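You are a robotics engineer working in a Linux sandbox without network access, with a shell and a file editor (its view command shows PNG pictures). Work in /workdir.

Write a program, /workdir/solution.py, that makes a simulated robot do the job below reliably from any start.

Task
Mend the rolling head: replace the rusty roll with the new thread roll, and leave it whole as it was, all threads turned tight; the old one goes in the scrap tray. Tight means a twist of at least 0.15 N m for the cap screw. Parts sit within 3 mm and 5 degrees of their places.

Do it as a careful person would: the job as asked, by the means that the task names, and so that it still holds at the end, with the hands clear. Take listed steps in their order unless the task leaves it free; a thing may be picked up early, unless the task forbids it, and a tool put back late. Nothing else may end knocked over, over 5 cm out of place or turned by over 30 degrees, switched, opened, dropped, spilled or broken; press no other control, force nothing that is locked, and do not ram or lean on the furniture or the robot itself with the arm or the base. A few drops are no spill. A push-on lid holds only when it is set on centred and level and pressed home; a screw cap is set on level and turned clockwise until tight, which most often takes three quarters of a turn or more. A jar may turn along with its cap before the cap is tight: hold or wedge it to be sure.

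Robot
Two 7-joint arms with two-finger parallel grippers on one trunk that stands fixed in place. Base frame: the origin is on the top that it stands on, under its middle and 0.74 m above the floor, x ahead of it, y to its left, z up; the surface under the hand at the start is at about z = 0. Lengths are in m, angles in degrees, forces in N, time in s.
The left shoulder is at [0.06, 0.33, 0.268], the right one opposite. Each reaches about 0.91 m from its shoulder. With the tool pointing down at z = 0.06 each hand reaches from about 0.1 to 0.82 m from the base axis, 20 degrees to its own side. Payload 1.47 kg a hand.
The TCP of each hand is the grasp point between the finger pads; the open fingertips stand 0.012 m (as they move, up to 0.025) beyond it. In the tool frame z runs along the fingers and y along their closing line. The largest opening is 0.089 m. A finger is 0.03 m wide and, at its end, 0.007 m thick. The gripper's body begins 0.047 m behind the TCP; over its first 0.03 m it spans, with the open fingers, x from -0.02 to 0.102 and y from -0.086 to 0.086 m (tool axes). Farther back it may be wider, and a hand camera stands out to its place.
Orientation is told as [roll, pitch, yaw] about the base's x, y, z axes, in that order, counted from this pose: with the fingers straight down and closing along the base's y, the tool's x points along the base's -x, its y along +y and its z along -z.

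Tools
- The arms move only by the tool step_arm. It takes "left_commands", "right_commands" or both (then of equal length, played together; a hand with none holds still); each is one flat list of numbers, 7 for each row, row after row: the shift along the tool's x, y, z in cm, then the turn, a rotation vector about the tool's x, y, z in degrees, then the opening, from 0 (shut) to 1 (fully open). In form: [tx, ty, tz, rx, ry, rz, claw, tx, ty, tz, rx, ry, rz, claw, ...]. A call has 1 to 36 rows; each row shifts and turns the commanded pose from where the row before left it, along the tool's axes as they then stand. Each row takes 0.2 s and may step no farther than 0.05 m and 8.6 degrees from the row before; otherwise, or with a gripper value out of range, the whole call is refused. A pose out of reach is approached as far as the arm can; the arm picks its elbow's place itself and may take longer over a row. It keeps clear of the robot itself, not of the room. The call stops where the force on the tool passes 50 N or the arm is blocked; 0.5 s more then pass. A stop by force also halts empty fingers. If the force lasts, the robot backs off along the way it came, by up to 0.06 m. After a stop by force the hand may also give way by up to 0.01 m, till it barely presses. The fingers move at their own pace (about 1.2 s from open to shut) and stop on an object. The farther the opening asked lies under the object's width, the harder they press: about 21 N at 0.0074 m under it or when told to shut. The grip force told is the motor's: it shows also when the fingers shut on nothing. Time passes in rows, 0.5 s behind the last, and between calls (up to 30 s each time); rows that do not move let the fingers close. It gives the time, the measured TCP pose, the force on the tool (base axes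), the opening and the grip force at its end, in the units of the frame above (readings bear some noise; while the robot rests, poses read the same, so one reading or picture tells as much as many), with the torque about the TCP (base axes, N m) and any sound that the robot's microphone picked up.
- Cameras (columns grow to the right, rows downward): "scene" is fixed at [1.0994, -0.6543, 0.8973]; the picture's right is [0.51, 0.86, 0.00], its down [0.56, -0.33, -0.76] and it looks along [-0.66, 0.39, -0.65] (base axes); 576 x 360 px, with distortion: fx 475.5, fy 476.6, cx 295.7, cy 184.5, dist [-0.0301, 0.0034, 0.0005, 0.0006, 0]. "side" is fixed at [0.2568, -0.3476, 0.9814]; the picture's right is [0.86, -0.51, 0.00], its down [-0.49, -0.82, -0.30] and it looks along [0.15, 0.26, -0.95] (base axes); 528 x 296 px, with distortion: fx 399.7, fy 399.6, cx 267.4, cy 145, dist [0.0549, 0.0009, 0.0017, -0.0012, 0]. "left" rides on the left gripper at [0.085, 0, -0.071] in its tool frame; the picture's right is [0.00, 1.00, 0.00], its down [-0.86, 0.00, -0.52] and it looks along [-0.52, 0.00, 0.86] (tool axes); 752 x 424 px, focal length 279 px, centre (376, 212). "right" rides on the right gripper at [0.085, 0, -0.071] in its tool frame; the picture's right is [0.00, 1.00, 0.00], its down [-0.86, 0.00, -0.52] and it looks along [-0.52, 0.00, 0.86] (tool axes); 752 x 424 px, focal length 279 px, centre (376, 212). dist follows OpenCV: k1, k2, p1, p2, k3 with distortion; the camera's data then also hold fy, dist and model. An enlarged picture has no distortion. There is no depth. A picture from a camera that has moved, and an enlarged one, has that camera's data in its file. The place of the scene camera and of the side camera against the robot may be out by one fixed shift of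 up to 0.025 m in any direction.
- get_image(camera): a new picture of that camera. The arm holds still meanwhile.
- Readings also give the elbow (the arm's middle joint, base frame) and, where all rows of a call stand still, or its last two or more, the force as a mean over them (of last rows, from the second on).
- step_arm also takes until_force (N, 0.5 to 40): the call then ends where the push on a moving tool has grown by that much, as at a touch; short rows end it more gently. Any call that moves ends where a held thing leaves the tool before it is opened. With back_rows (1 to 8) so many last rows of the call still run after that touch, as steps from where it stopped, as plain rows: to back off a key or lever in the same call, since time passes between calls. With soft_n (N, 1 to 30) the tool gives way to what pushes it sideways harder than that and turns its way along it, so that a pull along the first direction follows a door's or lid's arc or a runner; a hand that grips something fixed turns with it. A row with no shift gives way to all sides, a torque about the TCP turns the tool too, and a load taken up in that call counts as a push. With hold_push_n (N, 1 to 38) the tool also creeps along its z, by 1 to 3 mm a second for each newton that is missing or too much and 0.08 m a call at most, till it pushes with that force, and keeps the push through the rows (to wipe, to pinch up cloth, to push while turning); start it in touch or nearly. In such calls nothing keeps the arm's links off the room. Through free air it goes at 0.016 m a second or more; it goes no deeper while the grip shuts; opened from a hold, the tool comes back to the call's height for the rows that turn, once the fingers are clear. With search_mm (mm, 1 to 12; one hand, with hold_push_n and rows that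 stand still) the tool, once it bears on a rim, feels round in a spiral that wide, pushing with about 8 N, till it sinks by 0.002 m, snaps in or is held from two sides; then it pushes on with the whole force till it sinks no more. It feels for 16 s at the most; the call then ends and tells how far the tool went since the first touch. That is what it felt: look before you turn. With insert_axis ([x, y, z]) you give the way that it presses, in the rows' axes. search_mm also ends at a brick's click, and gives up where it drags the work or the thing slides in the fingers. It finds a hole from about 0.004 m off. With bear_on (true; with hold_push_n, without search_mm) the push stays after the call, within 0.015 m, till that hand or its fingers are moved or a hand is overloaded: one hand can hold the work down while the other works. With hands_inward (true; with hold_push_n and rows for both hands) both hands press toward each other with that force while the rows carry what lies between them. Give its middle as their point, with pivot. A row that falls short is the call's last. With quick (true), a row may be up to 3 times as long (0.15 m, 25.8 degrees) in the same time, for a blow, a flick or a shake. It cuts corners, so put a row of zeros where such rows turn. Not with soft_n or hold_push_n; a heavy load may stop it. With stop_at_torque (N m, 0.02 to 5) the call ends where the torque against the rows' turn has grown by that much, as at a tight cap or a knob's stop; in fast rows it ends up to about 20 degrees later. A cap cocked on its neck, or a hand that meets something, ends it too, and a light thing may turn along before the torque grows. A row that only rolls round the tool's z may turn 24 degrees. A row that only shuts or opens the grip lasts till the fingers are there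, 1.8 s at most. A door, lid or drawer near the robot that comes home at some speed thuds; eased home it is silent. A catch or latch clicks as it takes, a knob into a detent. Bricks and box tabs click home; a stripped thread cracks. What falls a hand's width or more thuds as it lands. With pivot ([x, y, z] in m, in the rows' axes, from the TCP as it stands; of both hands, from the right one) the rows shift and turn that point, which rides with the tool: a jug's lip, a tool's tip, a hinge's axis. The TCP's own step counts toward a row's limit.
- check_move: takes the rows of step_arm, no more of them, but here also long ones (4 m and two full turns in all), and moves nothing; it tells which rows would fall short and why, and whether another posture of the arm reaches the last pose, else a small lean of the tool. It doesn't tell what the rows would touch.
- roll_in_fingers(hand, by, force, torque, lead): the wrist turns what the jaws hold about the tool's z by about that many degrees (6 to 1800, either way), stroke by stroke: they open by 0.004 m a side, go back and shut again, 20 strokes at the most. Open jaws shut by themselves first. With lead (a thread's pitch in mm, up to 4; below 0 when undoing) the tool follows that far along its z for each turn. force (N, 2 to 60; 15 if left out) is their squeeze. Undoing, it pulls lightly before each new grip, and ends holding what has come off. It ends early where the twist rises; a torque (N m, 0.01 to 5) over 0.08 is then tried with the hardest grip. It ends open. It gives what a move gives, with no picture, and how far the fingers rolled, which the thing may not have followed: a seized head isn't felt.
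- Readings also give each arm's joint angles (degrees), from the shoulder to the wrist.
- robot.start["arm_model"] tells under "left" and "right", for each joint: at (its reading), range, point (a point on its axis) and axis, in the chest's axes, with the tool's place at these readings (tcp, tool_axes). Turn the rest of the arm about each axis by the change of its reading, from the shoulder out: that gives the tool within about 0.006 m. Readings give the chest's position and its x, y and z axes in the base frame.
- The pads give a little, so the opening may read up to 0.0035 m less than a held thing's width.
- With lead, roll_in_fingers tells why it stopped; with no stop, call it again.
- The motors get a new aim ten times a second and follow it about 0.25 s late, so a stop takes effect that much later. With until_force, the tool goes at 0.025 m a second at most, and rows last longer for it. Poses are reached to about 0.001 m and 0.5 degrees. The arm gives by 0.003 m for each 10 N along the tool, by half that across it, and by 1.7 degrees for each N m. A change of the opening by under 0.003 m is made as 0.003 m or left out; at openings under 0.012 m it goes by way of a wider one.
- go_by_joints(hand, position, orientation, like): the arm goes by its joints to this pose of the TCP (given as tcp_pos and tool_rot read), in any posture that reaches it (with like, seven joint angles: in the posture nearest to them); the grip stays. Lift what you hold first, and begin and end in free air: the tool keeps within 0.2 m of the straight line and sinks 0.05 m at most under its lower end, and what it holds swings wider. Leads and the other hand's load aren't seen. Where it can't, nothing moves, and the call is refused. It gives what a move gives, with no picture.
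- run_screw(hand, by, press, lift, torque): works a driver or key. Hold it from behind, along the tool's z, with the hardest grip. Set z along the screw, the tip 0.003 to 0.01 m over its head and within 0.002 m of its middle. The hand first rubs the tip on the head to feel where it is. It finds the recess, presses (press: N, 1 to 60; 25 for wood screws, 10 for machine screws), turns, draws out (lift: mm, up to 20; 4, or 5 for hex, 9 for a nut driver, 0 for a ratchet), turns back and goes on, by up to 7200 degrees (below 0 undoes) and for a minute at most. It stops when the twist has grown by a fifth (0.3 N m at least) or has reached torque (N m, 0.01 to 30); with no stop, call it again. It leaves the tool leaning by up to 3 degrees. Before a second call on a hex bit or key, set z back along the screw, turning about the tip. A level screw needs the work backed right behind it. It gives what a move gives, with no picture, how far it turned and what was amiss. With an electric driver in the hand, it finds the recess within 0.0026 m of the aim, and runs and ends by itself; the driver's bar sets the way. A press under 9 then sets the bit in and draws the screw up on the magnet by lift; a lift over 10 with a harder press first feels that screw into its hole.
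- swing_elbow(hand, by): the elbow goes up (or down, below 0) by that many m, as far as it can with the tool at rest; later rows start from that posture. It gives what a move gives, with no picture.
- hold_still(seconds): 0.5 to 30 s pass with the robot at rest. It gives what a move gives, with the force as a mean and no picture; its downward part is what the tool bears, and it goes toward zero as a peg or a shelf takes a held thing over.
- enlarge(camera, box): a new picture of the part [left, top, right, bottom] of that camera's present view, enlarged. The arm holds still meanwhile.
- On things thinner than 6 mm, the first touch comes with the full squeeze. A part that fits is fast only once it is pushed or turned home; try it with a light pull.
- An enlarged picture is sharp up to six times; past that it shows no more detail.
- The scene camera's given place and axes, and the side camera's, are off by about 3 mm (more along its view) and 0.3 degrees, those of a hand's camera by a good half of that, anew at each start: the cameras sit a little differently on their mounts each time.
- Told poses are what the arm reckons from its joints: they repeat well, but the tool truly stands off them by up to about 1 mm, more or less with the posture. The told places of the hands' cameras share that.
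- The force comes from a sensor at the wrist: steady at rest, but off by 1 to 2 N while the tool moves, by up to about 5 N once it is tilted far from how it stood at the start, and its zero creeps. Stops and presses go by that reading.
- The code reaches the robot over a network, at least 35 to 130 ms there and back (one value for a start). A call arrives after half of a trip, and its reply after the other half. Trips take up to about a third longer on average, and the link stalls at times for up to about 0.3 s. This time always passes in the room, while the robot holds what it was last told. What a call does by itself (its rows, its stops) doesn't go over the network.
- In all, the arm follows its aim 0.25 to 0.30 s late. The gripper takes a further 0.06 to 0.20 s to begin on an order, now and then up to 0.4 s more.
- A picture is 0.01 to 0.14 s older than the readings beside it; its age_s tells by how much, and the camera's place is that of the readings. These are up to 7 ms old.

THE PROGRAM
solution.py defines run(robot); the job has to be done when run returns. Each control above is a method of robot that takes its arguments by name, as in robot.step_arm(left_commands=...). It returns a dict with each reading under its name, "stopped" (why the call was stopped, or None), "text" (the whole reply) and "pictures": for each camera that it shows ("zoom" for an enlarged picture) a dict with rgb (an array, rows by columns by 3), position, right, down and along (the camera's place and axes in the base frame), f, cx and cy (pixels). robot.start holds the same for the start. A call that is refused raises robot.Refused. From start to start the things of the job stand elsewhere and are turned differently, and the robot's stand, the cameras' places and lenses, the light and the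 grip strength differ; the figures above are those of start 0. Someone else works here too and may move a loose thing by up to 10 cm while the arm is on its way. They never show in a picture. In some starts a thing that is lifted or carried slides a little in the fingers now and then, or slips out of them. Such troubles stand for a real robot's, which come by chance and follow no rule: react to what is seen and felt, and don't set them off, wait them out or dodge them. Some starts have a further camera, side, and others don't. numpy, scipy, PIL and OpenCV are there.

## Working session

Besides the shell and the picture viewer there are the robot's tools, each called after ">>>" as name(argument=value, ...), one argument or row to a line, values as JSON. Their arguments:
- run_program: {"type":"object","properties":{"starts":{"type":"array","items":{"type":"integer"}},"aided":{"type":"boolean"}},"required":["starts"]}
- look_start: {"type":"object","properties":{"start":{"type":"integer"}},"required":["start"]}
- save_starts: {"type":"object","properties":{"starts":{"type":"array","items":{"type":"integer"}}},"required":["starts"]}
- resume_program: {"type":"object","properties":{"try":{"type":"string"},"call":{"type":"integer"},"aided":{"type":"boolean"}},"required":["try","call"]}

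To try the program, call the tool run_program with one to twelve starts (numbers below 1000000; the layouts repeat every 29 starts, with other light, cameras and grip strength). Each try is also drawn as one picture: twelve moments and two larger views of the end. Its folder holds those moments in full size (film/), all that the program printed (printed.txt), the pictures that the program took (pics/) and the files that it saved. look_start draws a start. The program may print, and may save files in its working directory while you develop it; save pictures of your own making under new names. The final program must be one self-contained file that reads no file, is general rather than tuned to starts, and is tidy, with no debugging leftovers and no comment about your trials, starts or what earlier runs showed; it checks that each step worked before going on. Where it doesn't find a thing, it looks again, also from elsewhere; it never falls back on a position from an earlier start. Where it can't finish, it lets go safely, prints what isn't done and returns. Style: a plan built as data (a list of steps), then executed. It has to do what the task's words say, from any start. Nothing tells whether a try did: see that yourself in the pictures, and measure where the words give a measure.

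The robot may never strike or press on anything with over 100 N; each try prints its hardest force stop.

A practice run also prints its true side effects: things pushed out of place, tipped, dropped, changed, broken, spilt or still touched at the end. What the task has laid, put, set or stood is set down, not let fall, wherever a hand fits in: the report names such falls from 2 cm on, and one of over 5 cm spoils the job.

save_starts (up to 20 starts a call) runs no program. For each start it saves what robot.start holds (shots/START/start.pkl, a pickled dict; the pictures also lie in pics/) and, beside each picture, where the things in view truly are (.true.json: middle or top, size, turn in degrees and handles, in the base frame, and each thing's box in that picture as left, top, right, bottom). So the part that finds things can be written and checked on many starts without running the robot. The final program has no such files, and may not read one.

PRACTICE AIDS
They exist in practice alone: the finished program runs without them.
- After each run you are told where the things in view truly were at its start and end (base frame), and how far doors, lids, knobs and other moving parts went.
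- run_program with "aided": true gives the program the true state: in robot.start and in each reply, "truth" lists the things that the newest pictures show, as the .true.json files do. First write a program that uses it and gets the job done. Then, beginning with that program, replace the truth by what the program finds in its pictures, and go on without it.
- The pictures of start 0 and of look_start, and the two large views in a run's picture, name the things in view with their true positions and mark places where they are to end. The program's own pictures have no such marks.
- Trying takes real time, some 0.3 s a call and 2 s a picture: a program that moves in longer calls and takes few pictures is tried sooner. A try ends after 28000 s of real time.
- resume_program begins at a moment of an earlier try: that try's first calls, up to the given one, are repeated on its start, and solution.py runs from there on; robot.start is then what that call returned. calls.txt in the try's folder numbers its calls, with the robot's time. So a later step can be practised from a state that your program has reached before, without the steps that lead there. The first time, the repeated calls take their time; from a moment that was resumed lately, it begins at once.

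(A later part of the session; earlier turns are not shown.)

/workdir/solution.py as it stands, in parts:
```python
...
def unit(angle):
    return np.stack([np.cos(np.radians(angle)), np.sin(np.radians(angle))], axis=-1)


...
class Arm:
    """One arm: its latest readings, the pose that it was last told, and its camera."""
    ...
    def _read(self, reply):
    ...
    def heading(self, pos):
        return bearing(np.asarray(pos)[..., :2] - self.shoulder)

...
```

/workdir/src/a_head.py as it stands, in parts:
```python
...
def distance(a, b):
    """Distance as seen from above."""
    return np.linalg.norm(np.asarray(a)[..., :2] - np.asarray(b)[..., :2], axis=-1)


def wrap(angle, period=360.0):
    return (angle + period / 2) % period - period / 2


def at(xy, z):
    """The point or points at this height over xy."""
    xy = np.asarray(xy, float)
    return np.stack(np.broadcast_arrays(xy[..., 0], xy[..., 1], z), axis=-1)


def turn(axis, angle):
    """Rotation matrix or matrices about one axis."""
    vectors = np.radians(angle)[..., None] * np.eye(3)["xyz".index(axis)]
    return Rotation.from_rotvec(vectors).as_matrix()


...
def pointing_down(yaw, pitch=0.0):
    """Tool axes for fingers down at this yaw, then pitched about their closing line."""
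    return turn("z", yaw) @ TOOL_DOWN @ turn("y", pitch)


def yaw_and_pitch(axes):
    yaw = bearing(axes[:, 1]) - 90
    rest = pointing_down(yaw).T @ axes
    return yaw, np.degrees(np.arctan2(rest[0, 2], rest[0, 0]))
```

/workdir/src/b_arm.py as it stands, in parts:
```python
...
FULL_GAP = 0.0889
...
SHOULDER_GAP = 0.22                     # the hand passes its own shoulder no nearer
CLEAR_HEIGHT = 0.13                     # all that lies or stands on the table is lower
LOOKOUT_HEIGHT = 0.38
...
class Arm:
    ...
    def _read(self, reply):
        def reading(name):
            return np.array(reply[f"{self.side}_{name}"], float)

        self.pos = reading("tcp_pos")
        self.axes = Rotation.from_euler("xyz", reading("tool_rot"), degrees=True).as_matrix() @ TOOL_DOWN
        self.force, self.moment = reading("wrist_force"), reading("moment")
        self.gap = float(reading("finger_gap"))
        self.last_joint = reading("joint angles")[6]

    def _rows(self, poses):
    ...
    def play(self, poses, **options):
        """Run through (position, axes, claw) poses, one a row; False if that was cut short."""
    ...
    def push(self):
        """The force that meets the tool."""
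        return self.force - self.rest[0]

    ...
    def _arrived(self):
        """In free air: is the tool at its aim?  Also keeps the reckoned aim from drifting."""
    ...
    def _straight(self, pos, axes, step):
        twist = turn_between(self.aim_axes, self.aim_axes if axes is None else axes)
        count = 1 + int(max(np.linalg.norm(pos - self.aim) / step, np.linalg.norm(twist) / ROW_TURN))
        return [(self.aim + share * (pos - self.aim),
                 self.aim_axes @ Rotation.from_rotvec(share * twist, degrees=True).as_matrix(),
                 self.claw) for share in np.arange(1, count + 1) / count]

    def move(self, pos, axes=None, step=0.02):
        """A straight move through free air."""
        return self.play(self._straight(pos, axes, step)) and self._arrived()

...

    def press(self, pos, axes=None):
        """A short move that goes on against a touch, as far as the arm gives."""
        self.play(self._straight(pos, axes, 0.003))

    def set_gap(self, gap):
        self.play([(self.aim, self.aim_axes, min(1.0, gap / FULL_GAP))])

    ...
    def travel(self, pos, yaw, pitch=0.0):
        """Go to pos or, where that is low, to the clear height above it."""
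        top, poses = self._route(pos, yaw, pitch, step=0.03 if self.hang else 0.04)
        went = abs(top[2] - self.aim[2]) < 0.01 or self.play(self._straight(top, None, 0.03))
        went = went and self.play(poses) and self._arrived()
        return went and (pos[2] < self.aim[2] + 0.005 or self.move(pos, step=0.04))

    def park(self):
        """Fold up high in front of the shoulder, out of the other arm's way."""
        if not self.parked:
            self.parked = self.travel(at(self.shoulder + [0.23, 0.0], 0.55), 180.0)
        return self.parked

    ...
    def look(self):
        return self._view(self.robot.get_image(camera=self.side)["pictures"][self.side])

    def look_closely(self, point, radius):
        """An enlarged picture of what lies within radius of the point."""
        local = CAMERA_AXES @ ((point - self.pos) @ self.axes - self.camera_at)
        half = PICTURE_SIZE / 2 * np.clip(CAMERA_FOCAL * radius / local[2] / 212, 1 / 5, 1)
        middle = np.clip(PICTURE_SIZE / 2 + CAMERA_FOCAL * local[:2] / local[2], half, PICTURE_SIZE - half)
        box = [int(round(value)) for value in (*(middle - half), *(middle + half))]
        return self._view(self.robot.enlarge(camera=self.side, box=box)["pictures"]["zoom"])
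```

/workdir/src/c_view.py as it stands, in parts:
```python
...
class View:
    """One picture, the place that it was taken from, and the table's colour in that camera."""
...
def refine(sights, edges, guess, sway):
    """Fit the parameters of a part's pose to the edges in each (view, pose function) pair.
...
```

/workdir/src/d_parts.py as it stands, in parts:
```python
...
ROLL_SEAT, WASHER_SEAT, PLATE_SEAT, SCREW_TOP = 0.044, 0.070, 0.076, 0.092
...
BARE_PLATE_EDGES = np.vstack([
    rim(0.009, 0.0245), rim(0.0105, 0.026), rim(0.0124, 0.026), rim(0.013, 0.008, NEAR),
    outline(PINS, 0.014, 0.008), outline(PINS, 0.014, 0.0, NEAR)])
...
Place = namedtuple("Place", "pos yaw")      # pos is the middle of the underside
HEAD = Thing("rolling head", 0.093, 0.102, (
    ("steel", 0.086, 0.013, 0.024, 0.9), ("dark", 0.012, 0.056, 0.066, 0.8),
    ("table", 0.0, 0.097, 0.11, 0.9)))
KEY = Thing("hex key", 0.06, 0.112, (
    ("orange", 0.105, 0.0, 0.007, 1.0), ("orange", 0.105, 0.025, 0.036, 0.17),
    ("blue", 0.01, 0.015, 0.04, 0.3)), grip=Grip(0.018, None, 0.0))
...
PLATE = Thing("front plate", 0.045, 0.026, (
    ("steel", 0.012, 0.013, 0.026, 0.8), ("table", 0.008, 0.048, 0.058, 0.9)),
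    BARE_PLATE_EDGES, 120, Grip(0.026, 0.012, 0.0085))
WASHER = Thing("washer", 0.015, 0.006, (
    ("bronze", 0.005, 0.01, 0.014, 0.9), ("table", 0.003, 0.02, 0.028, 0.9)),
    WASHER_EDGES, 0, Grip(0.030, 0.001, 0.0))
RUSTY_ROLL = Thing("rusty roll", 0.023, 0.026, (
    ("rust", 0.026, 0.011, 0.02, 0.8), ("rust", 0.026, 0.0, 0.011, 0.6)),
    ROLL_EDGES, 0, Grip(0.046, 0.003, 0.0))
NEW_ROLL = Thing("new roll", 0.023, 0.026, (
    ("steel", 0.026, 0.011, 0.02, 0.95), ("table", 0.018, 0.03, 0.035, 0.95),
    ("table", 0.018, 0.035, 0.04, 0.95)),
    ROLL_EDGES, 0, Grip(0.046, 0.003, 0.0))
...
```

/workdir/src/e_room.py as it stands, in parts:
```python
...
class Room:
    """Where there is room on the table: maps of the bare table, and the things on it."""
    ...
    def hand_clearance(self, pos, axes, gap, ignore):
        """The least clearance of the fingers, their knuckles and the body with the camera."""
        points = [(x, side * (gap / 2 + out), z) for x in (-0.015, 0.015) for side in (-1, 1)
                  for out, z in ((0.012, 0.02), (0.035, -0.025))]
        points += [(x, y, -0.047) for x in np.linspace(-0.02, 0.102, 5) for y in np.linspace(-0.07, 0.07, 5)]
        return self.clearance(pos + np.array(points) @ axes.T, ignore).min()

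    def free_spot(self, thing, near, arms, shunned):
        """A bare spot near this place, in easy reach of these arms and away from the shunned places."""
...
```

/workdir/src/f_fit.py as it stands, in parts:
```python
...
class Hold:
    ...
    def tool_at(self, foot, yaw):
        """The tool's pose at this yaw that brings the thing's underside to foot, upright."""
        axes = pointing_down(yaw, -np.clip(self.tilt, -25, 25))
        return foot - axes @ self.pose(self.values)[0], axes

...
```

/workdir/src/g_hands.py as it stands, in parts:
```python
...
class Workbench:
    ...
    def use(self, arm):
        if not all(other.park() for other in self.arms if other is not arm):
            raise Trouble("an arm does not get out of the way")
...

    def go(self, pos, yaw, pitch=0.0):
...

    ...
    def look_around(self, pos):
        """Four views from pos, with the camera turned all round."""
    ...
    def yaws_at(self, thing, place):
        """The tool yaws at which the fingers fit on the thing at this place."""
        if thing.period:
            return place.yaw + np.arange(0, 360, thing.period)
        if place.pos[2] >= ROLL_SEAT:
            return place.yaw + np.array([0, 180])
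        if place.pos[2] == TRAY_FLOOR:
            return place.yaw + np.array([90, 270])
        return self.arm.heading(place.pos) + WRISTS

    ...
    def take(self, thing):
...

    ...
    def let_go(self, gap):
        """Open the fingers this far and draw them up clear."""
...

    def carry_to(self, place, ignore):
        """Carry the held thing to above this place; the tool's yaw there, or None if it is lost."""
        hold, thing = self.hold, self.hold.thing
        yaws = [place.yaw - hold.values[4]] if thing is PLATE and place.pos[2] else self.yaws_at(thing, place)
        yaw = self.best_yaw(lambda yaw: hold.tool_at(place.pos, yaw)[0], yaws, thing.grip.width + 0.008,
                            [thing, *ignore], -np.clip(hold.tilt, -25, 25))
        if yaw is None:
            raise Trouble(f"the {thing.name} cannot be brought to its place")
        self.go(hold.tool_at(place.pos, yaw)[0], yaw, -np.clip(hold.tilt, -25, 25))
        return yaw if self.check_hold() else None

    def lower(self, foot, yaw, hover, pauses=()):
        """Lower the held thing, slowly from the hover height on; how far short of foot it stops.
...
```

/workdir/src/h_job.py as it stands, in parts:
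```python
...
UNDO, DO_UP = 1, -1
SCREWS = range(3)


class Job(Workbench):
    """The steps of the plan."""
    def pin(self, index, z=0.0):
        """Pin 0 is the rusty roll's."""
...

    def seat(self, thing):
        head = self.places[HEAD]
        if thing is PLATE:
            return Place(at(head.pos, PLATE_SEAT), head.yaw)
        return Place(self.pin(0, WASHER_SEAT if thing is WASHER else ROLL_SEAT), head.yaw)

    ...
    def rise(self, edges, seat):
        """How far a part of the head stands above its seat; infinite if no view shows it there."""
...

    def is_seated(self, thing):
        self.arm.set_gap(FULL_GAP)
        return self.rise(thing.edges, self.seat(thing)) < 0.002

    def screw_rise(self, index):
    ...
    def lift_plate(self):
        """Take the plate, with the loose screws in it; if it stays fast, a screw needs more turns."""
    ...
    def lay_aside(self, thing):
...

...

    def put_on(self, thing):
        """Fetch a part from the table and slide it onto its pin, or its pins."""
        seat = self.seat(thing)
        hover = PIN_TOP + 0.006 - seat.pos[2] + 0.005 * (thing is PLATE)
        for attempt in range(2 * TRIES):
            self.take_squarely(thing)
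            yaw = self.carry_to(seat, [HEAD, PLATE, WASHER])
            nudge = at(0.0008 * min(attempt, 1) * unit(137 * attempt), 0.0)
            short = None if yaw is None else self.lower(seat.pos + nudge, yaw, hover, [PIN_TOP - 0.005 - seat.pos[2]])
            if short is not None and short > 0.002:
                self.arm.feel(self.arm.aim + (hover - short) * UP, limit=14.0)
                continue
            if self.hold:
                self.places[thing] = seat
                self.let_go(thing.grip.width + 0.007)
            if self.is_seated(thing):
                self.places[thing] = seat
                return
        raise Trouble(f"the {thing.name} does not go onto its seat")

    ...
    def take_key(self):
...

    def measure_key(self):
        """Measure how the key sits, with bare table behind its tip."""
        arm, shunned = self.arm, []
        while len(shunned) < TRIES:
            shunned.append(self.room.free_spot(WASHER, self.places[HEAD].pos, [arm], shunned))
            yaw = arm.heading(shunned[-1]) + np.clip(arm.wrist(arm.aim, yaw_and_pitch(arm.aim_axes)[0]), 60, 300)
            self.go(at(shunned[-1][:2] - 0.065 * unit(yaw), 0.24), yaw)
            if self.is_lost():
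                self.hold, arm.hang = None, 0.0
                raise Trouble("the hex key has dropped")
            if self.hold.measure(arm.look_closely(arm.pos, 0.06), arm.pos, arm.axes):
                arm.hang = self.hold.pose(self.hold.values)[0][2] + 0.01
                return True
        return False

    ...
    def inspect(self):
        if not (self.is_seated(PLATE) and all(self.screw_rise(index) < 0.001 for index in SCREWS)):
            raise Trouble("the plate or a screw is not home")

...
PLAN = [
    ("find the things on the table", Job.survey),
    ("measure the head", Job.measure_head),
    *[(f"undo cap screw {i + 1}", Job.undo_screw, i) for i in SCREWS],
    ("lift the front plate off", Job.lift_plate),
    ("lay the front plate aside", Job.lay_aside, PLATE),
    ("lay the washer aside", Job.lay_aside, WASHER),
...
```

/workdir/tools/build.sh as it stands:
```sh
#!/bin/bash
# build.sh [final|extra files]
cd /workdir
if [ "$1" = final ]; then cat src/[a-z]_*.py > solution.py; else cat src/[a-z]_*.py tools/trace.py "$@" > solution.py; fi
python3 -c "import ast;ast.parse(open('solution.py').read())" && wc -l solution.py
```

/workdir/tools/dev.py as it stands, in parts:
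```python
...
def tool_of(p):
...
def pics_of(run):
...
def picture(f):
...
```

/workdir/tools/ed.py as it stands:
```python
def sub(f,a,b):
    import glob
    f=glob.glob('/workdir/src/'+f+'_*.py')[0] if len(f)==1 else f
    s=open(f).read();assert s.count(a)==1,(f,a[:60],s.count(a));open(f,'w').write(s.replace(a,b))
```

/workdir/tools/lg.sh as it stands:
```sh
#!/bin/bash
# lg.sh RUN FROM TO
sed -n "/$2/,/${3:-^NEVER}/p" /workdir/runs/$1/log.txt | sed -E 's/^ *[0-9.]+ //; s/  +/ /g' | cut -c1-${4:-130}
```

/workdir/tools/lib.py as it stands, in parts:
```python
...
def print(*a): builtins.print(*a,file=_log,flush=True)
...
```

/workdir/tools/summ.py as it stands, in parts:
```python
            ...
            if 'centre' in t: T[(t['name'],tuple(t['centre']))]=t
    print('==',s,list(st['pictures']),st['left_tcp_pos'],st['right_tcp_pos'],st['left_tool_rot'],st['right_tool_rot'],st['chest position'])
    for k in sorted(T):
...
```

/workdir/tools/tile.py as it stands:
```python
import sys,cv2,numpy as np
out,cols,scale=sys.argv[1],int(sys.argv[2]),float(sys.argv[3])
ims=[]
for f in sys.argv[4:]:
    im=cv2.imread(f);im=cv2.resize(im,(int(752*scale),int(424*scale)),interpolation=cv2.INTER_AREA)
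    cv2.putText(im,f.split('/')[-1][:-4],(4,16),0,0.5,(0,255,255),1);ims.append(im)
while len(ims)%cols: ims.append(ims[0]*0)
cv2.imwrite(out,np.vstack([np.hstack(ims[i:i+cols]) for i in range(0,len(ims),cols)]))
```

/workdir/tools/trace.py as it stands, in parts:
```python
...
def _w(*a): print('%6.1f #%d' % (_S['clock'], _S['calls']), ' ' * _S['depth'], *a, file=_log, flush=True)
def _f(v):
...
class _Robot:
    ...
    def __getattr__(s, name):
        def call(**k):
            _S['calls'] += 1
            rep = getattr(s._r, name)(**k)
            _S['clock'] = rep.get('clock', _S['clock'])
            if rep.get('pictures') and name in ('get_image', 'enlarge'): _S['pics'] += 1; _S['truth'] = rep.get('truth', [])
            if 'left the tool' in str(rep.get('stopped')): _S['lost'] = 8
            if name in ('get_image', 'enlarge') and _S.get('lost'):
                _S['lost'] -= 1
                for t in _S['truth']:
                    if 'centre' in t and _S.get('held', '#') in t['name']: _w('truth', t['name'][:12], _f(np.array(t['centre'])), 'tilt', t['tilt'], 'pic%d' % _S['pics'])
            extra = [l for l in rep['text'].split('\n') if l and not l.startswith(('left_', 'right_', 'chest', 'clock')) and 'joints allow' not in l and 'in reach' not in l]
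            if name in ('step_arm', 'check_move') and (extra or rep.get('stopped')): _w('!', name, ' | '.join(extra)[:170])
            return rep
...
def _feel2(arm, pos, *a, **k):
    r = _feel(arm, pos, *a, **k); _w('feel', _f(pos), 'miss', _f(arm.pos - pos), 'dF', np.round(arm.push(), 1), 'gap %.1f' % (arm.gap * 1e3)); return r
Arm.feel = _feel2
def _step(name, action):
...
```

View /workdir/view/t.png

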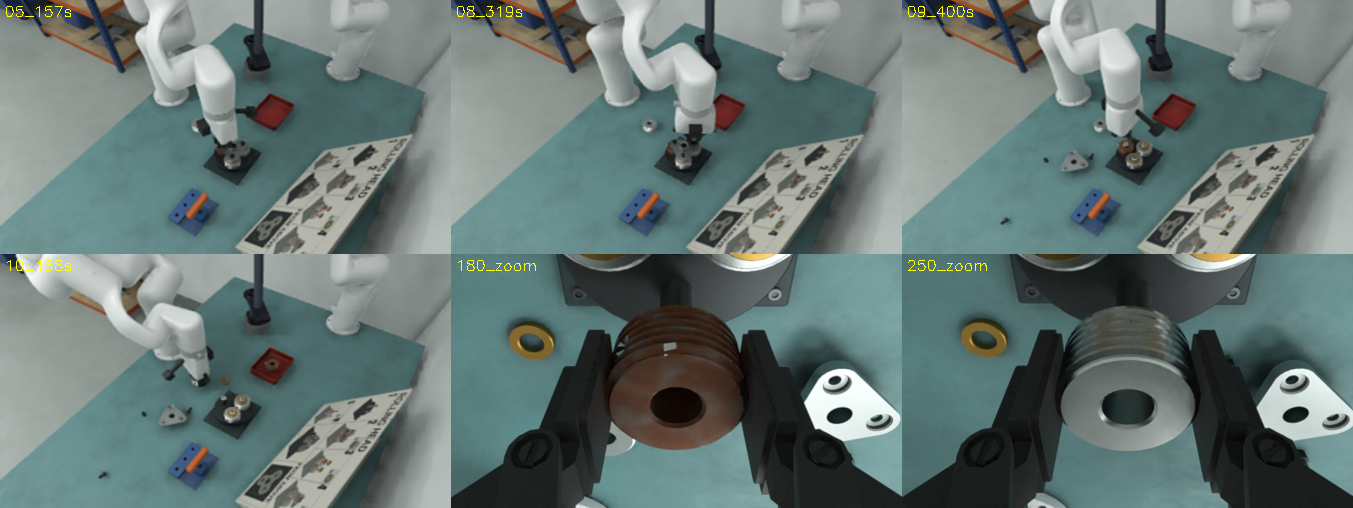

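```bash
cd /workdir; cat > /tmp/exp.py <<'E'

def run(robot):
    arm = Arm(robot, 'right')
    def show(tag, rep):
        e = np.array(rep['right_elbow']); h = unit(arm.heading(arm.pos) + 90)
        rep2 = robot.get_image(camera='right')
        t = min((t for t in rep2['truth'] if t['name'] == 'thread roll'), key=lambda t: np.linalg.norm(np.array(t['centre']) - arm.pos))
        print(tag, 'elbow', e, 'side %.3f' % ((e[:2] - arm.shoulder) @ h), rep['right_joint angles'], 'pos', arm.pos, 'roll', t['centre'])
    arm.claw = 0.0
    show('now', robot.start)
    for by in (0.3, 0.3):
        try:
            rep = robot.swing_elbow(hand='right', by=by); arm._read(rep); show('swung', rep)
            print([l for l in rep['text'].split('\n') if not l.startswith(('left_', 'right_', 'chest'))])
        except robot.Refused as e: print('refused', e)
E
cat src/[a-z]_*.py /tmp/exp.py > solution.py
```

```text
(no output)
```

>>> resume_program(
  try="021_start29",
  call=210,
  aided=true,
)

```text
start 29: the program ran to its end; ended at 478 s after 5 calls; force stops 0; side effects: roll0 is still touched; picture: runs/022_start29/film.png
truly, at the start (base frame, m): thread roll middle [0.233, -0.257, 0.013], turned 141.0 degrees; bronze thrust washer middle [0.367, -0.199, 0.073], turned -45.0 degrees; thread roll middle [0.419, -0.185, 0.057], turned -45.0 degrees; bronze thrust washer middle [0.419, -0.185, 0.073], turned -45.0 degrees; thread roll middle [0.381, -0.147, 0.057], turned -45.0 degrees; bronze thrust washer middle [0.381, -0.147, 0.073], turned -45.0 degrees; front plate middle [0.383, -0.182, 0.089], turned -45.0 degrees; cap screw middle [0.367, -0.199, 0.082], turned -45.0 degrees; cap screw middle [0.419, -0.185, 0.082], turned -45.0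 degrees; cap screw middle [0.381, -0.147, 0.082], turned -45.0 degrees; rusty roll middle [0.367, -0.199, 0.057], turned -45.0 degrees; scrap tray top [0.226, -0.005, 0.004], turned -47.0 degrees; tee handled hex key middle [0.555, -0.301, 0.058], turned -45.0 degrees; leaflet middle [0.615, -0.003, 0.133], turned -54.0 degrees; scrap tray middle [0.226, -0.005, 0.015], turned -47.0 degrees
truly, at the end (base frame, m): thread roll middle [0.367, -0.199, 0.152], turned -106.0 degrees; bronze thrust washer middle [0.253, -0.173, 0.003], turned 67.0 degrees; thread roll middle [0.419, -0.185, 0.057], turned -45.0 degrees; bronze thrust washer middle [0.419, -0.185, 0.073], turned -45.0 degrees; thread roll middle [0.381, -0.147, 0.057], turned -45.0 degrees; bronze thrust washer middle [0.381, -0.147, 0.073], turned -45.0 degrees; front plate middle [0.362, -0.357, 0.013], turned 92.0 degrees; cap screw middle [0.335, -0.442, 0.011], turned -1.0 degrees; cap screw middle [0.35, -0.304, 0.006], turned 58.0 degrees; cap screw middle [0.518, -0.563, 0.006], turned -137.0 degrees; rusty roll middle [0.227, -0.006, 0.017], turned -47.0 degrees; scrap tray top [0.226, -0.005, 0.004], turned -47.0 degrees; tee handled hex key middle [0.555, -0.301, 0.058], turned -45.0 degrees; scrap tray middle [0.226, -0.005, 0.015], turned -47.0 degrees; leaflet middle [0.615, -0.003, 0.133], turned -54.0 degrees
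now elbow [ 0.185  -0.578   0.3751] side -0.277 [106.7, -72.9, -65.8, 143.0, -60.3, 90.8, 28.4] pos [ 0.3662 -0.1993  0.1655] roll [0.364, -0.198, 0.15]
swung elbow [ 0.017  -0.3769  0.5589] side -0.026 [36.5, -22.1, -12.8, 149.0, -6.5, 53.4, -16.6] pos [ 0.3664 -0.199   0.1652] roll [0.367, -0.199, 0.152]
['clock: 476.8', 'right hand out of reach, approached as far as the arm can: row 1']
swung elbow [ 0.017  -0.3769  0.5589] side -0.026 [36.7, -22.1, -13.0, 149.0, -6.6, 53.4, -16.5] pos [ 0.3666 -0.1991  0.1656] roll [0.367, -0.199, 0.152]
['clock: 477.7', 'right hand out of reach, approached as far as the arm can: row 1']
```

```bash
cd /workdir; python3 - <<'E'
exec(open('tools/ed.py').read())
sub('b','''        self.last_joint = reading("joint angles")[6]
''','''        self.last_joint, self.elbow = reading("joint angles")[6], reading("elbow")
''')
sub('b','''    def press(self, pos, axes=None):''','''    def swing(self, pos, axes):
        """A slow level move on the arc that goes with the tool's turn; it ends at a touch."""
        poses = self._straight(pos, axes, 0.005)
        angle = wrap(yaw_and_pitch(axes)[0] - yaw_and_pitch(self.aim_axes)[0])
        chord = pos - self.aim
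        for i, share in enumerate(np.arange(1, len(poses) + 1) / len(poses)):
            length = share * np.sinc(share * angle / 360) / np.sinc(angle / 360)
            poses[i] = (self.aim + length * turn("z", (share - 1) * angle / 2) @ chord, *poses[i][1:])
        self.play(poses, until_force=8.0)

    def press(self, pos, axes=None):''')
sub('b','''        went = went and self.play(poses) and self._arrived()
        return went and (pos[2] < self.aim[2] + 0.005 or self.move(pos, step=0.04))
''','''        went = went and self._right_elbow() and self.play(poses) and self._arrived()
        return went and (pos[2] < self.aim[2] + 0.005 or self.move(pos, step=0.04))

    def _right_elbow(self):
        """Bring an elbow that has swung out back up: the arm is less true with it out."""
        if abs((self.elbow[:2] - self.shoulder) @ unit(self.heading(self.pos) + 90)) > ELBOW_STRAY:
            self._read(self.robot.swing_elbow(hand=self.side, by=0.3))
        return True
''')
sub('b','''            self.parked = self.travel(at(self.shoulder + [0.23, 0.0], 0.55), 180.0)
''','''            pos = at(self.shoulder + [0.23, 0.0], 0.55)
            self.travel(pos, 180.0) or self.travel(pos, 180.0)
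            self.parked = np.linalg.norm(self.pos - pos) < 0.03
''')
sub('b','CLEAR_HEIGHT = 0.13 ','ELBOW_STRAY = 0.08\nCLEAR_HEIGHT = 0.13 ')
sub('g','''        self.go(hold.tool_at(place.pos, yaw)[0], yaw, -np.clip(hold.tilt, -25, 25))
''','''        pos, axes = hold.tool_at(place.pos, yaw)
        if thing is PLATE and distance(pos, self.arm.aim) < 0.06:
            self.arm.swing(at(pos, self.arm.aim[2]), axes)
        else:
            self.go(pos, *yaw_and_pitch(axes))
''')
sub('h','''    def seat(self, thing):
        head = self.places[HEAD]
        if thing is PLATE:
            return Place(at(head.pos, PLATE_SEAT), head.yaw)
''','''    def seat(self, thing, swung=0.0):
        """A part's place in the head; the plate may be swung about pin 1."""
        head, pivot = self.places[HEAD], self.pin(1, PLATE_SEAT)
        if thing is PLATE:
            return Place(pivot + turn("z", swung) @ (at(head.pos, PLATE_SEAT) - pivot), head.yaw + swung)
''')
sub('h','''    def is_seated(self, thing):
        self.arm.set_gap(FULL_GAP)
        return self.rise(thing.edges, self.seat(thing)) < 0.002
''','''    def is_seated(self, thing, seat):
        self.arm.set_gap(FULL_GAP)
        return self.rise(thing.edges, seat) < 0.002
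''')
sub('h','''    def put_on(self, thing):
        """Fetch a part from the table and slide it onto its pin, or its pins."""
        seat = self.seat(thing)
''','''    def put_on(self, thing, swung=0.0):
        """Fetch a part and slide it onto its pin, or its pins."""
        seat = self.seat(thing, swung)
''')
sub('h','            if self.is_seated(thing):','            if self.is_seated(thing, seat):')
sub('h','self.is_seated(PLATE) and','self.is_seated(PLATE, self.seat(PLATE)) and')
sub('h','''    ("lay the front plate aside", Job.lay_aside, PLATE),''','''    ("rest the front plate on the other two pins", Job.put_on, PLATE, ASIDE),''')
sub('h','SCREWS = range(3)\n','SCREWS = range(3)\nASIDE = -60.0               # the plate, swung so far about pin 1, fits on pins 1 and 2 alone\n')
sub('g','''        if thing.period:
            return place.yaw + np.arange(0, 360, thing.period)''','''        if thing.period:
            return place.yaw + np.arange(0, 360, thing.period)''')
sub('tools/trace.py',"'gap %.1f' % (arm.gap * 1e3)); return r\nArm.feel","'gap %.1f' % (arm.gap * 1e3), 'elb %.2f' % ((arm.elbow[:2] - arm.shoulder) @ unit(arm.heading(arm.pos) + 90))); return r\nArm.feel")
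sub('tools/trace.py',"            if name in ('step_arm', 'check_move')","            if name == 'swing_elbow': _w('! swing_elbow')\n            if name in ('step_arm', 'check_move')")
E
cat > /tmp/exp.py <<'E'

def run(robot):
    robot = _Robot(robot)
    job = Job(robot); arm = job.arm = job.main = job.arms[1]
    job.arms[0].parked = True
    arm.claw = arm.gap / FULL_GAP
    arm.camera_at = arm.camera_at + [-0.0006, -0.0007, -0.0004]
    job.places[HEAD] = Place(np.array([0.3884, -0.1759, 0.0]), 225.3)
    job.places.update({thing: job.seat(thing) for thing in (RUSTY_ROLL, WASHER, PLATE)})
    views = job.look_around(np.array([0.33, -0.2, 0.38]))
    job.room = Room(views, job.places)
    def tell():
        for t in robot.get_image(camera='right')['truth']:
            if 'plate' in t['name'] or 'screw' in t['name']: _w(t['name'], t['centre'], t['tilt'])
    try:
        job.lift_plate(); job.put_on(PLATE, ASIDE); tell()
        job.lay_aside(WASHER); tell(); job.put_on(WASHER)
        job.put_on(PLATE); tell()
    except Trouble as e: print(e)
E
tools/build.sh /tmp/exp.py
```

```text
1562 solution.py
```

>>> resume_program(
  try="021_start29",
  call=116,
  aided=true,
)

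```text
start 29: the program ran to its end; ended at 546 s after 170 calls; force stops 0; side effects: none; picture: runs/023_start29/film.png
truly, at the start (base frame, m): thread roll middle [0.233, -0.257, 0.013], turned 141.0 degrees; bronze thrust washer middle [0.367, -0.199, 0.073], turned -45.0 degrees; thread roll middle [0.419, -0.185, 0.057], turned -45.0 degrees; bronze thrust washer middle [0.419, -0.185, 0.073], turned -45.0 degrees; thread roll middle [0.381, -0.147, 0.057], turned -45.0 degrees; bronze thrust washer middle [0.381, -0.147, 0.073], turned -45.0 degrees; front plate middle [0.383, -0.182, 0.089], turned -45.0 degrees; cap screw middle [0.367, -0.199, 0.082], turned -45.0 degrees; cap screw middle [0.419, -0.185, 0.082], turned -45.0 degrees; cap screw middle [0.381, -0.147, 0.082], turned -45.0 degrees; rusty roll middle [0.367, -0.199, 0.057], turned -45.0 degrees; scrap tray top [0.226, -0.005, 0.004], turned -47.0 degrees; tee handled hex key middle [0.555, -0.301, 0.058], turned -45.0 degrees; leaflet middle [0.615, -0.003, 0.133], turned -54.0 degrees; scrap tray middle [0.226, -0.005, 0.015], turned -47.0 degrees
truly, at the end (base frame, m): thread roll middle [0.233, -0.257, 0.013], turned 141.0 degrees; bronze thrust washer middle [0.367, -0.199, 0.073], turned -45.0 degrees; thread roll middle [0.419, -0.185, 0.057], turned -45.0 degrees; bronze thrust washer middle [0.419, -0.185, 0.073], turned -45.0 degrees; thread roll middle [0.381, -0.147, 0.057], turned -45.0 degrees; bronze thrust washer middle [0.381, -0.147, 0.073], turned -45.0 degrees; front plate middle [0.357, -0.355, 0.013], turned 16.0 degrees; cap screw middle [0.362, -0.377, 0.011], turned 139.0 degrees; cap screw middle [0.377, -0.325, 0.011], turned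 149.0 degrees; cap screw middle [0.325, -0.34, 0.011], turned 154.0 degrees; rusty roll middle [0.367, -0.199, 0.057], turned -45.0 degrees; scrap tray top [0.226, -0.005, 0.004], turned -47.0 degrees; scrap tray middle [0.226, -0.005, 0.015], turned -47.0 degrees; tee handled hex key middle [0.555, -0.301, 0.058], turned -45.0 degrees
the front plate cannot be picked up
```

```bash
cd /workdir; tools/lg.sh 023_start29 "." END 170 | head -36
```

```text
#8 ! swing_elbow
#10 > try_to_take front_plate
#11 choose_grip front_plate -> (225.3,0) 
#12 ! swing_elbow
#16 feel [382.4 -181.9 113.3] miss [0.2 1.3 -0.3] dF [-0.2 0.4 -0.2] gap 32.9 elb -0.01
#18 feel [382.4 -181.9 132.3] miss [-0.3 0.6 0.2] dF [-0.1 0.2 -3.2] gap 26.0 elb -0.01
#19 measure -> True front plate [8.1 -0.1 11.8 0.5 0.0] q0.80 pic5 err [-8.1 1.2 -0.3] tilt 0
#19 try_to_take -> True 
#22 measure -> True front plate [8.0 0.0 11.6 0.4 -0.1] q0.78 pic6 err [-6.4 1.2 -0.4] tilt 1
#23 feel [402.6 -151.8 130.6] miss [0.0 1.0 0.3] dF [ 0.1 0.2 -2.6] gap 26.0 elb 0.00
#24 measure -> True front plate [8.0 0.0 11.5 0.4 -0.1] q0.75 pic7 err [-7.3 1.2 -0.6] tilt 1
#25 feel [402.5 -151.8 114.5] miss [0.3 0.9 1.1] dF [-0.1 -1.5 -0.2] gap 26.0 elb 0.00
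#26 feel [402.5 -152.1 112.0] miss [0.8 1.1 2.6] dF [-0.8 -2.4 3.6] gap 26.0 elb 0.00
#26 lower [410.2 -153.9 76.0],165.3,0.017,(0.001) -> 0.001054 
#31 fit_rise -> None q0.25 pic8
#33 fit_rise -> None q0.26 pic9
#35 fit_rise -> None q0.25 pic10
#35 is_seated front_plate,P([410.2 -153.9 76.0],165.3) -> False 
#35 > try_to_take front_plate
#36 choose_grip front_plate -> (285.3,0) 
#40 feel [412.4 -162.1 113.3] miss [0.3 0.6 0.0] dF [ 0.2 -0.1 0.6] gap 32.5 elb -0.00
#42 ! step_arm stopped in row 5 (right hand): the force on the tool changed by as much as was asked; the commanded pose now lies on the row's line, as far along as the to
#42 feel [412.4 -162.1 132.3] miss [-0.0 1.0 -10.5] dF [ 0.3 -0.3 -2.6] gap 26.0 elb -0.01
#43 ! step_arm stopped in row 3 (right hand): the force on the tool changed by as much as was asked; the commanded pose now lies on the row's line, as far along as the to
#43 feel [412.4 -162.1 113.3] miss [0.1 0.2 2.4] dF [ 0.2 -0.1 0.2] gap 26.0 elb -0.01
#45 try_to_take -> False 
#45 > try_to_take front_plate
#46 choose_grip front_plate -> (285.3,0) 
#50 feel [412.4 -162.1 113.3] miss [0.1 0.1 0.0] dF [ 0.1 -0.1 0.9] gap 33.2 elb -0.00
#52 ! step_arm stopped in row 5 (right hand): the force on the tool changed by as much as was asked; the commanded pose now lies on the row's line, as far along as the to
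#52 feel [412.4 -162.1 132.3] miss [-0.4 -0.4 -11.2] dF [ 0.3 -0.3 -2.4] gap 26.0 elb -0.01
#53 feel [412.4 -162.1 113.3] miss [0.4 0.2 1.9] dF [-1. -0.7 2.7] gap 26.0 elb -0.00
#55 try_to_take -> False 
#55 > try_to_take front_plate
#56 choose_grip front_plate -> (285.3,0) 
#60 feel [412.4 -162.1 113.3] miss [-0.0 0.4 0.1] dF [0.2 0.1 0.4] gap 33.2 elb -0.00
```

```bash
cd /workdir; python3 - <<'E'
exec(open('tools/dev.py').read())
p=pics_of('023_start29'); import subprocess
subprocess.run(['python3','tools/tile.py','view/t.png','2','0.8',p[7],p[8],p[9],p[10]])
E
grep -n "left the tool\|truth" runs/023_start29/log.txt | cut -c1-150 | head -5; ls runs/023_start29/pics | head -5
```

```text
149_zoom.json
149_zoom.png
152_right.json
152_right.png
154_right.json
```

View /workdir/view/t.png

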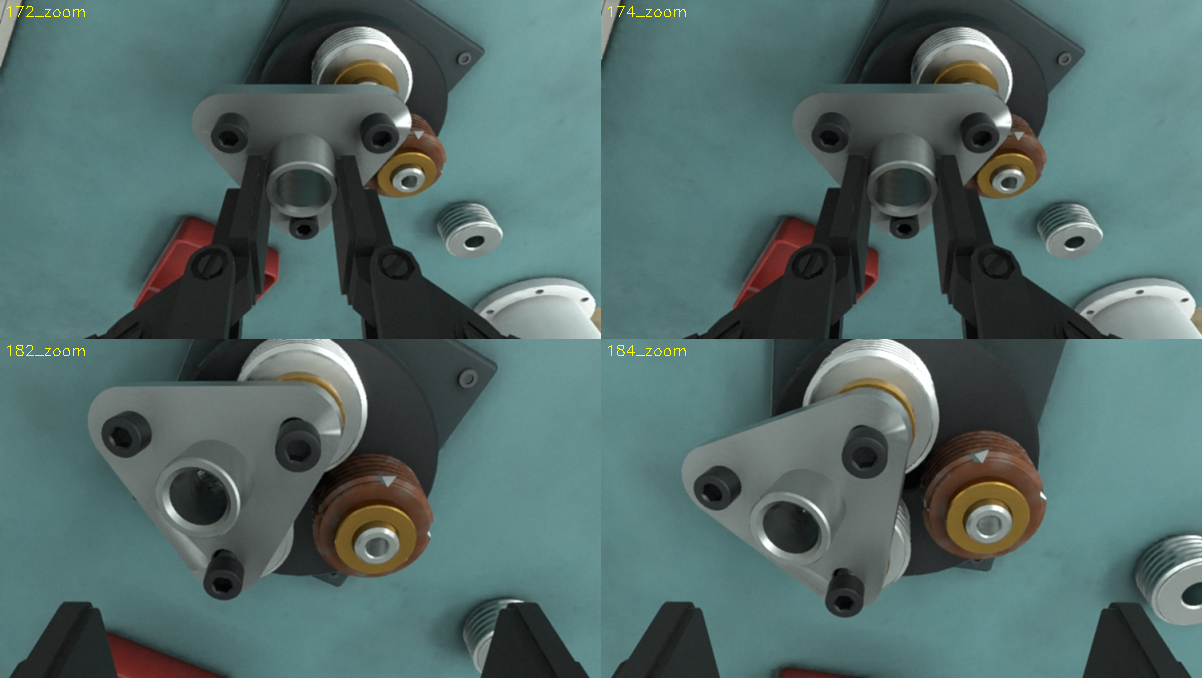

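```bash
cd /workdir; tools/lg.sh 023_start29 "." END 130 | sed -n '37,200p' | grep -v "! step_arm stopped\|choose_grip\|> try" | cut -c1-110 | head -50; python3 - <<'E'
exec(open('tools/dev.py').read())
p=pics_of('023_start29')
vs=[]
for n in (9,10,11):
    q=picture(p[n]);pos,R=tool_of(q);vs.append(View(q,q['position']+R@[-.0006,-.0007,-.0004],None))
def pose(v): return v[...,:3], Rotation.from_rotvec(v[3:],degrees=True).as_matrix()@turn('z',165.3)
best=[]
for t in (0,4,8,12,16):
    f=np.array([.4102,-.1539,.076,*(t*unit(45.3+90)),0])
    for _ in range(3): f,s=refine([(v,pose) for v in vs],BARE_PLATE_EDGES,f,np.array([.003]*3+[4]*3))
    print(np.round(f[:3]*1e3,1),np.round(f[3:],1),round(s,2))
E
```

```text
#62 feel [412.4 -162.1 132.3] miss [-0.1 0.4 -10.3] dF [-0.2 0.3 -2.6] gap 26.0 elb -0.00
#63 feel [412.4 -162.1 113.3] miss [0.7 0.5 2.7] dF [-2.6 0.8 5.4] gap 26.0 elb -0.00
#65 try_to_take -> False 
#70 feel [412.4 -162.1 113.3] miss [0.3 0.1 -0.1] dF [ 0.4 -0.2 0.6] gap 33.2 elb -0.00
#72 feel [412.4 -162.1 132.3] miss [-0.0 0.2 -9.9] dF [ 0.2 -0.6 -2.7] gap 26.0 elb -0.01
#73 feel [412.4 -162.1 113.3] miss [0.2 -0.0 2.9] dF [ 0.5 -0.5 0.6] gap 26.0 elb -0.00
#75 try_to_take -> False 
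#80 feel [412.4 -162.1 113.3] miss [0.4 0.1 0.1] dF [ 0.7 -0.1 0.8] gap 33.2 elb -0.00
#82 feel [412.4 -162.1 132.3] miss [0.6 -0.3 -10.3] dF [ 0.2 -0.5 -2.3] gap 26.0 elb -0.00
#83 feel [412.4 -162.1 113.3] miss [0.3 -0.5 2.9] dF [ 0.5 -0.6 -1.7] gap 26.0 elb -0.00
#85 try_to_take -> False 
#90 feel [412.4 -162.1 113.3] miss [-0.0 0.2 -0.1] dF [ 0. -0.3 0.6] gap 33.2 elb -0.00
#92 feel [412.4 -162.1 132.3] miss [-0.3 0.2 -1.1] dF [-0.1 0. -2.7] gap 26.0 elb -0.00
#93 measure -> True front plate [7.5 -0.1 12.3 9.0 -119.2] q0.79 pic11 err [2.5 -6.1 -1.0] tilt 9
#93 try_to_take -> True 
#93 > set_aside 
#97 measure -> True front plate [7.4 0.2 12.2 9.3 -119.4] q0.82 pic12 err [3.8 -7.7 -1.2] tilt 0
#99 feel [357.9 -342.3 51.3] miss [0.0 0.2 0.4] dF [ 0.2 -0.2 0.1] gap 26.0 elb 0.01
#100 measure -> True front plate [7.5 0.1 12.4 9.7 -119.5] q0.81 pic13 err [4.8 -7.7 -1.5] tilt 0
#101 feel [357.8 -342.3 38.0] miss [0.5 -0.1 1.5] dF [0.3 0. 0.9] gap 26.0 elb 0.01
#101 lower [354.0 -346.0 0.0],405.3,0.012 -> 4.995e-05 
#103 try_to_set_down -> True 
#107 sighting (_),front_plate -> [229.2 -252.4] pic14
#107 try_to_take -> False 
#111 sighting (_),front_plate -> [235.8 -264.2] pic15
#113 fit_standing front_plate,[235.8 -264.2 0.0],0.008 -> None q0.10 pic16 true [357.0 -355.0 0.0] tilt 0
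#113 try_to_take -> False 
#116 ! swing_elbow
#119 sighting (_),front_plate -> [234.0 -263.4] pic17
#121 fit_standing front_plate,[234.0 -263.4 0.0],0.008 -> None q0.09 pic18 true [357.0 -355.0 0.0] tilt 0
#121 try_to_take -> False 
#126 sighting (_),front_plate -> [234.6 -264.0] pic19
#128 fit_standing front_plate,[234.6 -264.0 0.0],0.008 -> None q0.09 pic20 true [357.0 -355.0 0.0] tilt 0
#128 try_to_take -> False 
#133 sighting (_),front_plate -> [234.6 -264.0] pic21
#135 fit_standing front_plate,[234.6 -264.0 0.0],0.008 -> None q0.12 pic22 true [357.0 -355.0 0.0] tilt 0
#135 try_to_take -> False 
#140 sighting (_),front_plate -> [234.6 -264.0] pic23
#142 fit_standing front_plate,[234.6 -264.0 0.0],0.008 -> None q0.11 pic24 true [357.0 -355.0 0.0] tilt 0
#142 try_to_take -> False 
#147 sighting (_),front_plate -> [234.2 -263.8] pic25
#149 fit_standing front_plate,[234.2 -263.8 0.0],0.008 -> None q0.09 pic26 true [357.0 -355.0 0.0] tilt 0
#149 try_to_take -> False 
#154 sighting (_),front_plate -> [234.2 -263.8] pic27
#156 fit_standing front_plate,[234.2 -263.8 0.0],0.008 -> None q0.09 pic28 true [357.0 -355.0 0.0] tilt 0
#156 try_to_take -> False 
#161 sighting (_),front_plate -> [234.6 -264.0] pic29
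#163 fit_standing front_plate,[234.6 -264.0 0.0],0.008 -> None q0.10 pic30 true [357.0 -355.0 0.0] tilt 0
#163 try_to_take -> False 
#168 sighting (_),front_plate -> [234.6 -264.0] pic31
[ 410.  -154.4   76.2] [-1.7  3.3 -1. ] 0.31
[ 409.4 -154.6   74.7] [-7.2  6.7 -0.1] 0.82
[ 409.4 -154.6   74.7] [-7.2  6.7 -0.1] 0.82
[ 409.4 -154.6   74.7] [-7.2  6.7 -0.1] 0.82
[ 409.2 -154.5   75.4] [-9.7 10.  -0.2] 0.36
```

```bash
cd /workdir; sed -n '/^1[45][0-9] /p' runs/023_start29/calls.txt | head -3; cat > /tmp/exp.py <<'E'

def run(robot):
    robot = _Robot(robot)
    arm = Arm(robot, 'right'); arm.claw = arm.gap / FULL_GAP
    head = np.array([0.3884, -0.1759, 0.0])
    def tell():
        t = [t for t in robot.get_image(camera='scene')['truth'] if 'plate' in t['name']]
        print('z %.1f' % (arm.pos[2] * 1e3), np.round(arm.push(), 1), [(x['centre'], x['tilt']) for x in t])
    arm.set_gap(0.0)
    p = head + at(0.064 * unit(45.3), 0.0)
    arm.travel(at(p, 0.16), 225.3); arm.move(at(p, 0.125)); tell()
    for z in np.arange(0.116, 0.098, -0.002):
        arm.press(at(p, z)); tell()
    arm.press(at(p, 0.13)); tell()
E
tools/build.sh /tmp/exp.py
```

```text
140 397.8 s enlarge
141 399.6 s step_arm
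142 400.4 s step_arm
1557 solution.py
```

>>> resume_program(
  try="023_start29",
  call=151,
  aided=true,
)

```text
start 29: the program ran to its end; ended at 426 s after 24 calls; force stops 0; side effects: none; picture: runs/024_start29/film.png
truly, at the start (base frame, m): thread roll middle [0.233, -0.257, 0.013], turned 141.0 degrees; bronze thrust washer middle [0.367, -0.199, 0.073], turned -45.0 degrees; thread roll middle [0.419, -0.185, 0.057], turned -45.0 degrees; bronze thrust washer middle [0.419, -0.185, 0.073], turned -45.0 degrees; thread roll middle [0.381, -0.147, 0.057], turned -45.0 degrees; bronze thrust washer middle [0.381, -0.147, 0.073], turned -45.0 degrees; front plate middle [0.383, -0.182, 0.089], turned -45.0 degrees; cap screw middle [0.367, -0.199, 0.082], turned -45.0 degrees; cap screw middle [0.419, -0.185, 0.082], turned -45.0 degrees; cap screw middle [0.381, -0.147, 0.082], turned -45.0 degrees; rusty roll middle [0.367, -0.199, 0.057], turned -45.0 degrees; scrap tray top [0.226, -0.005, 0.004], turned -47.0 degrees; tee handled hex key middle [0.555, -0.301, 0.058], turned -45.0 degrees; leaflet middle [0.615, -0.003, 0.133], turned -54.0 degrees; scrap tray middle [0.226, -0.005, 0.015], turned -47.0 degrees
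truly, at the end (base frame, m): thread roll middle [0.233, -0.257, 0.013], turned 141.0 degrees; bronze thrust washer middle [0.367, -0.199, 0.073], turned -45.0 degrees; thread roll middle [0.419, -0.185, 0.057], turned -45.0 degrees; bronze thrust washer middle [0.419, -0.185, 0.073], turned -45.0 degrees; thread roll middle [0.381, -0.147, 0.057], turned -45.0 degrees; bronze thrust washer middle [0.381, -0.147, 0.073], turned -45.0 degrees; front plate middle [0.405, -0.151, 0.089], turned -104.0 degrees; cap screw middle [0.381, -0.147, 0.089], turned 27.0 degrees; cap screw middle [0.419, -0.185, 0.089], turned 31.0 degrees; cap screw middle [0.434, -0.133, 0.075], turned 33.0 degrees; rusty roll middle [0.367, -0.199, 0.057], turned -45.0 degrees; scrap tray top [0.226, -0.005, 0.004], turned -47.0 degrees; tee handled hex key middle [0.555, -0.301, 0.058], turned -45.0 degrees; leaflet middle [0.615, -0.003, 0.133], turned -54.0 degrees; scrap tray middle [0.226, -0.005, 0.015], turned -47.0 degrees
z 124.6 [0. 0. 0.] [([0.405, -0.151, 0.089], 10)]
z 116.3 [ 0.2  0.3 -0.3] [([0.405, -0.151, 0.089], 10)]
z 114.1 [ 0.2 -0.1 -0.1] [([0.405, -0.151, 0.089], 10)]
z 111.6 [ 0.6  0.2 -0.1] [([0.405, -0.151, 0.089], 10)]
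z 110.5 [0.7 0.6 1.6] [([0.405, -0.151, 0.089], 12)]
z 110.2 [-0.3  0.2  4.3] [([0.405, -0.151, 0.089], 13)]
z 109.8 [-0.3  0.4  7.8] [([0.405, -0.151, 0.089], 13)]
z 109.6 [-1.8 -0.4 11.7] [([0.405, -0.151, 0.089], 13)]
z 109.3 [-2.6 -0.9 14.8] [([0.405, -0.151, 0.089], 13)]
z 109.2 [-4.3 -0.6 17.4] [([0.405, -0.151, 0.089], 13)]
z 129.8 [ 0.2  0.3 -0.6] [([0.405, -0.151, 0.089], 12)]
```

```bash
cd /workdir; cp -r src src_v1
cat > /tmp/exp.py <<'E'

def run(robot):
    robot = _Robot(robot)
    job = Job(robot)
    rng = np.random.default_rng(int(abs(robot.start['left_tcp_pos'][0] * 1e4 + robot.start['right_tcp_pos'][1] * 1e6)))
    for _, action, *a in PLAN[:6]: action(job, *a)
    job.places.pop(PLATE)
    seat = job.seat(PLATE, ASIDE); yaw = job.carry_to(seat, [HEAD, WASHER]); job.lower(seat.pos, yaw, 0.017, [0.001]); job.let_go(0.033)
    head = job.places[HEAD]
    def record(thing, pos):
        arm = job.arm
        _w('DROPPED', thing.name, 'call', _S['calls'], 'at', _f(pos))
        out = np.clip(distance(pos, arm.shoulder), 0.25, 0.55)
        arm.set_gap(FULL_GAP)
        first = _S['pics'] + 1; t = None
        if thing is not PLATE:
            for w in (45, 135, 225, 315):
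                p = at(arm.shoulder + out * unit(arm.heading(pos)), 0.33)
                job.go(p, arm.heading(p) + w); arm.look()
                T = [x for x in _S['truth'] if thing.name.split()[-1] in x['name'] and ('rusty' in x['name']) == (thing is RUSTY_ROLL)
                     and min(distance(np.array(x['centre']), job.pin(i)) for i in (1, 2)) > 0.004]
                t = T[0] if T else t
            if t is None: _w('GONE'); return
            pos = np.array(t['centre'])
        out = np.clip(distance(pos, arm.shoulder), 0.22, 0.6)
        p = at(arm.shoulder + out * unit(arm.heading(pos)), 0.17)
        for w in (300, 180, 60):
            if job.room.hand_clearance(p, pointing_down(arm.heading(p) + w), 0.089, []) > 0:
                job.go(p, arm.heading(p) + w); arm.look_closely(pos + rng.normal(0, 0.004, 3), 0.09 if thing is KEY else thing.radius + 0.03)
        t = t or [x for x in _S['truth'] if 'plate' in x['name']][0]
        _w('RECORD', repr(dict(thing=thing.name, pics=(first, _S['pics']), side=arm.side, truth={k: v for k, v in t.items() if k != 'box'})))
    record(PLATE, at(seat.pos, 0.089))
    for thing in (WASHER, RUSTY_ROLL, NEW_ROLL, KEY):
        try:
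            job.use(job.main)
            job.take_key() if thing is KEY else job.take(thing)
            arm = job.arm
            to = job.room.free_spot(WASHER, head.pos + at(0.1 * unit(head.yaw + rng.uniform(-90, 90)), 0), [arm], [])
            pos = job.pin(0) + rng.uniform(0.08, 0.9) * (to - job.pin(0))
            job.go(pos, arm.heading(pos) + 180 + rng.uniform(-60, 60), rng.uniform(-25, 25))
            arm.set_gap(thing.grip.width + 0.02); job.hold = None; arm.hang = 0
            job.places.pop(thing)
            record(thing, pos)
        except Trouble as e: _w('TROUBLE', e)
E
python3 - <<'E'
exec(open('/workdir/tools/ed.py').read())
sub('h','''    def measure_key(self):''','''    def measure_key(self):''')
E
tools/build.sh /tmp/exp.py
```

```text
1587 solution.py
```

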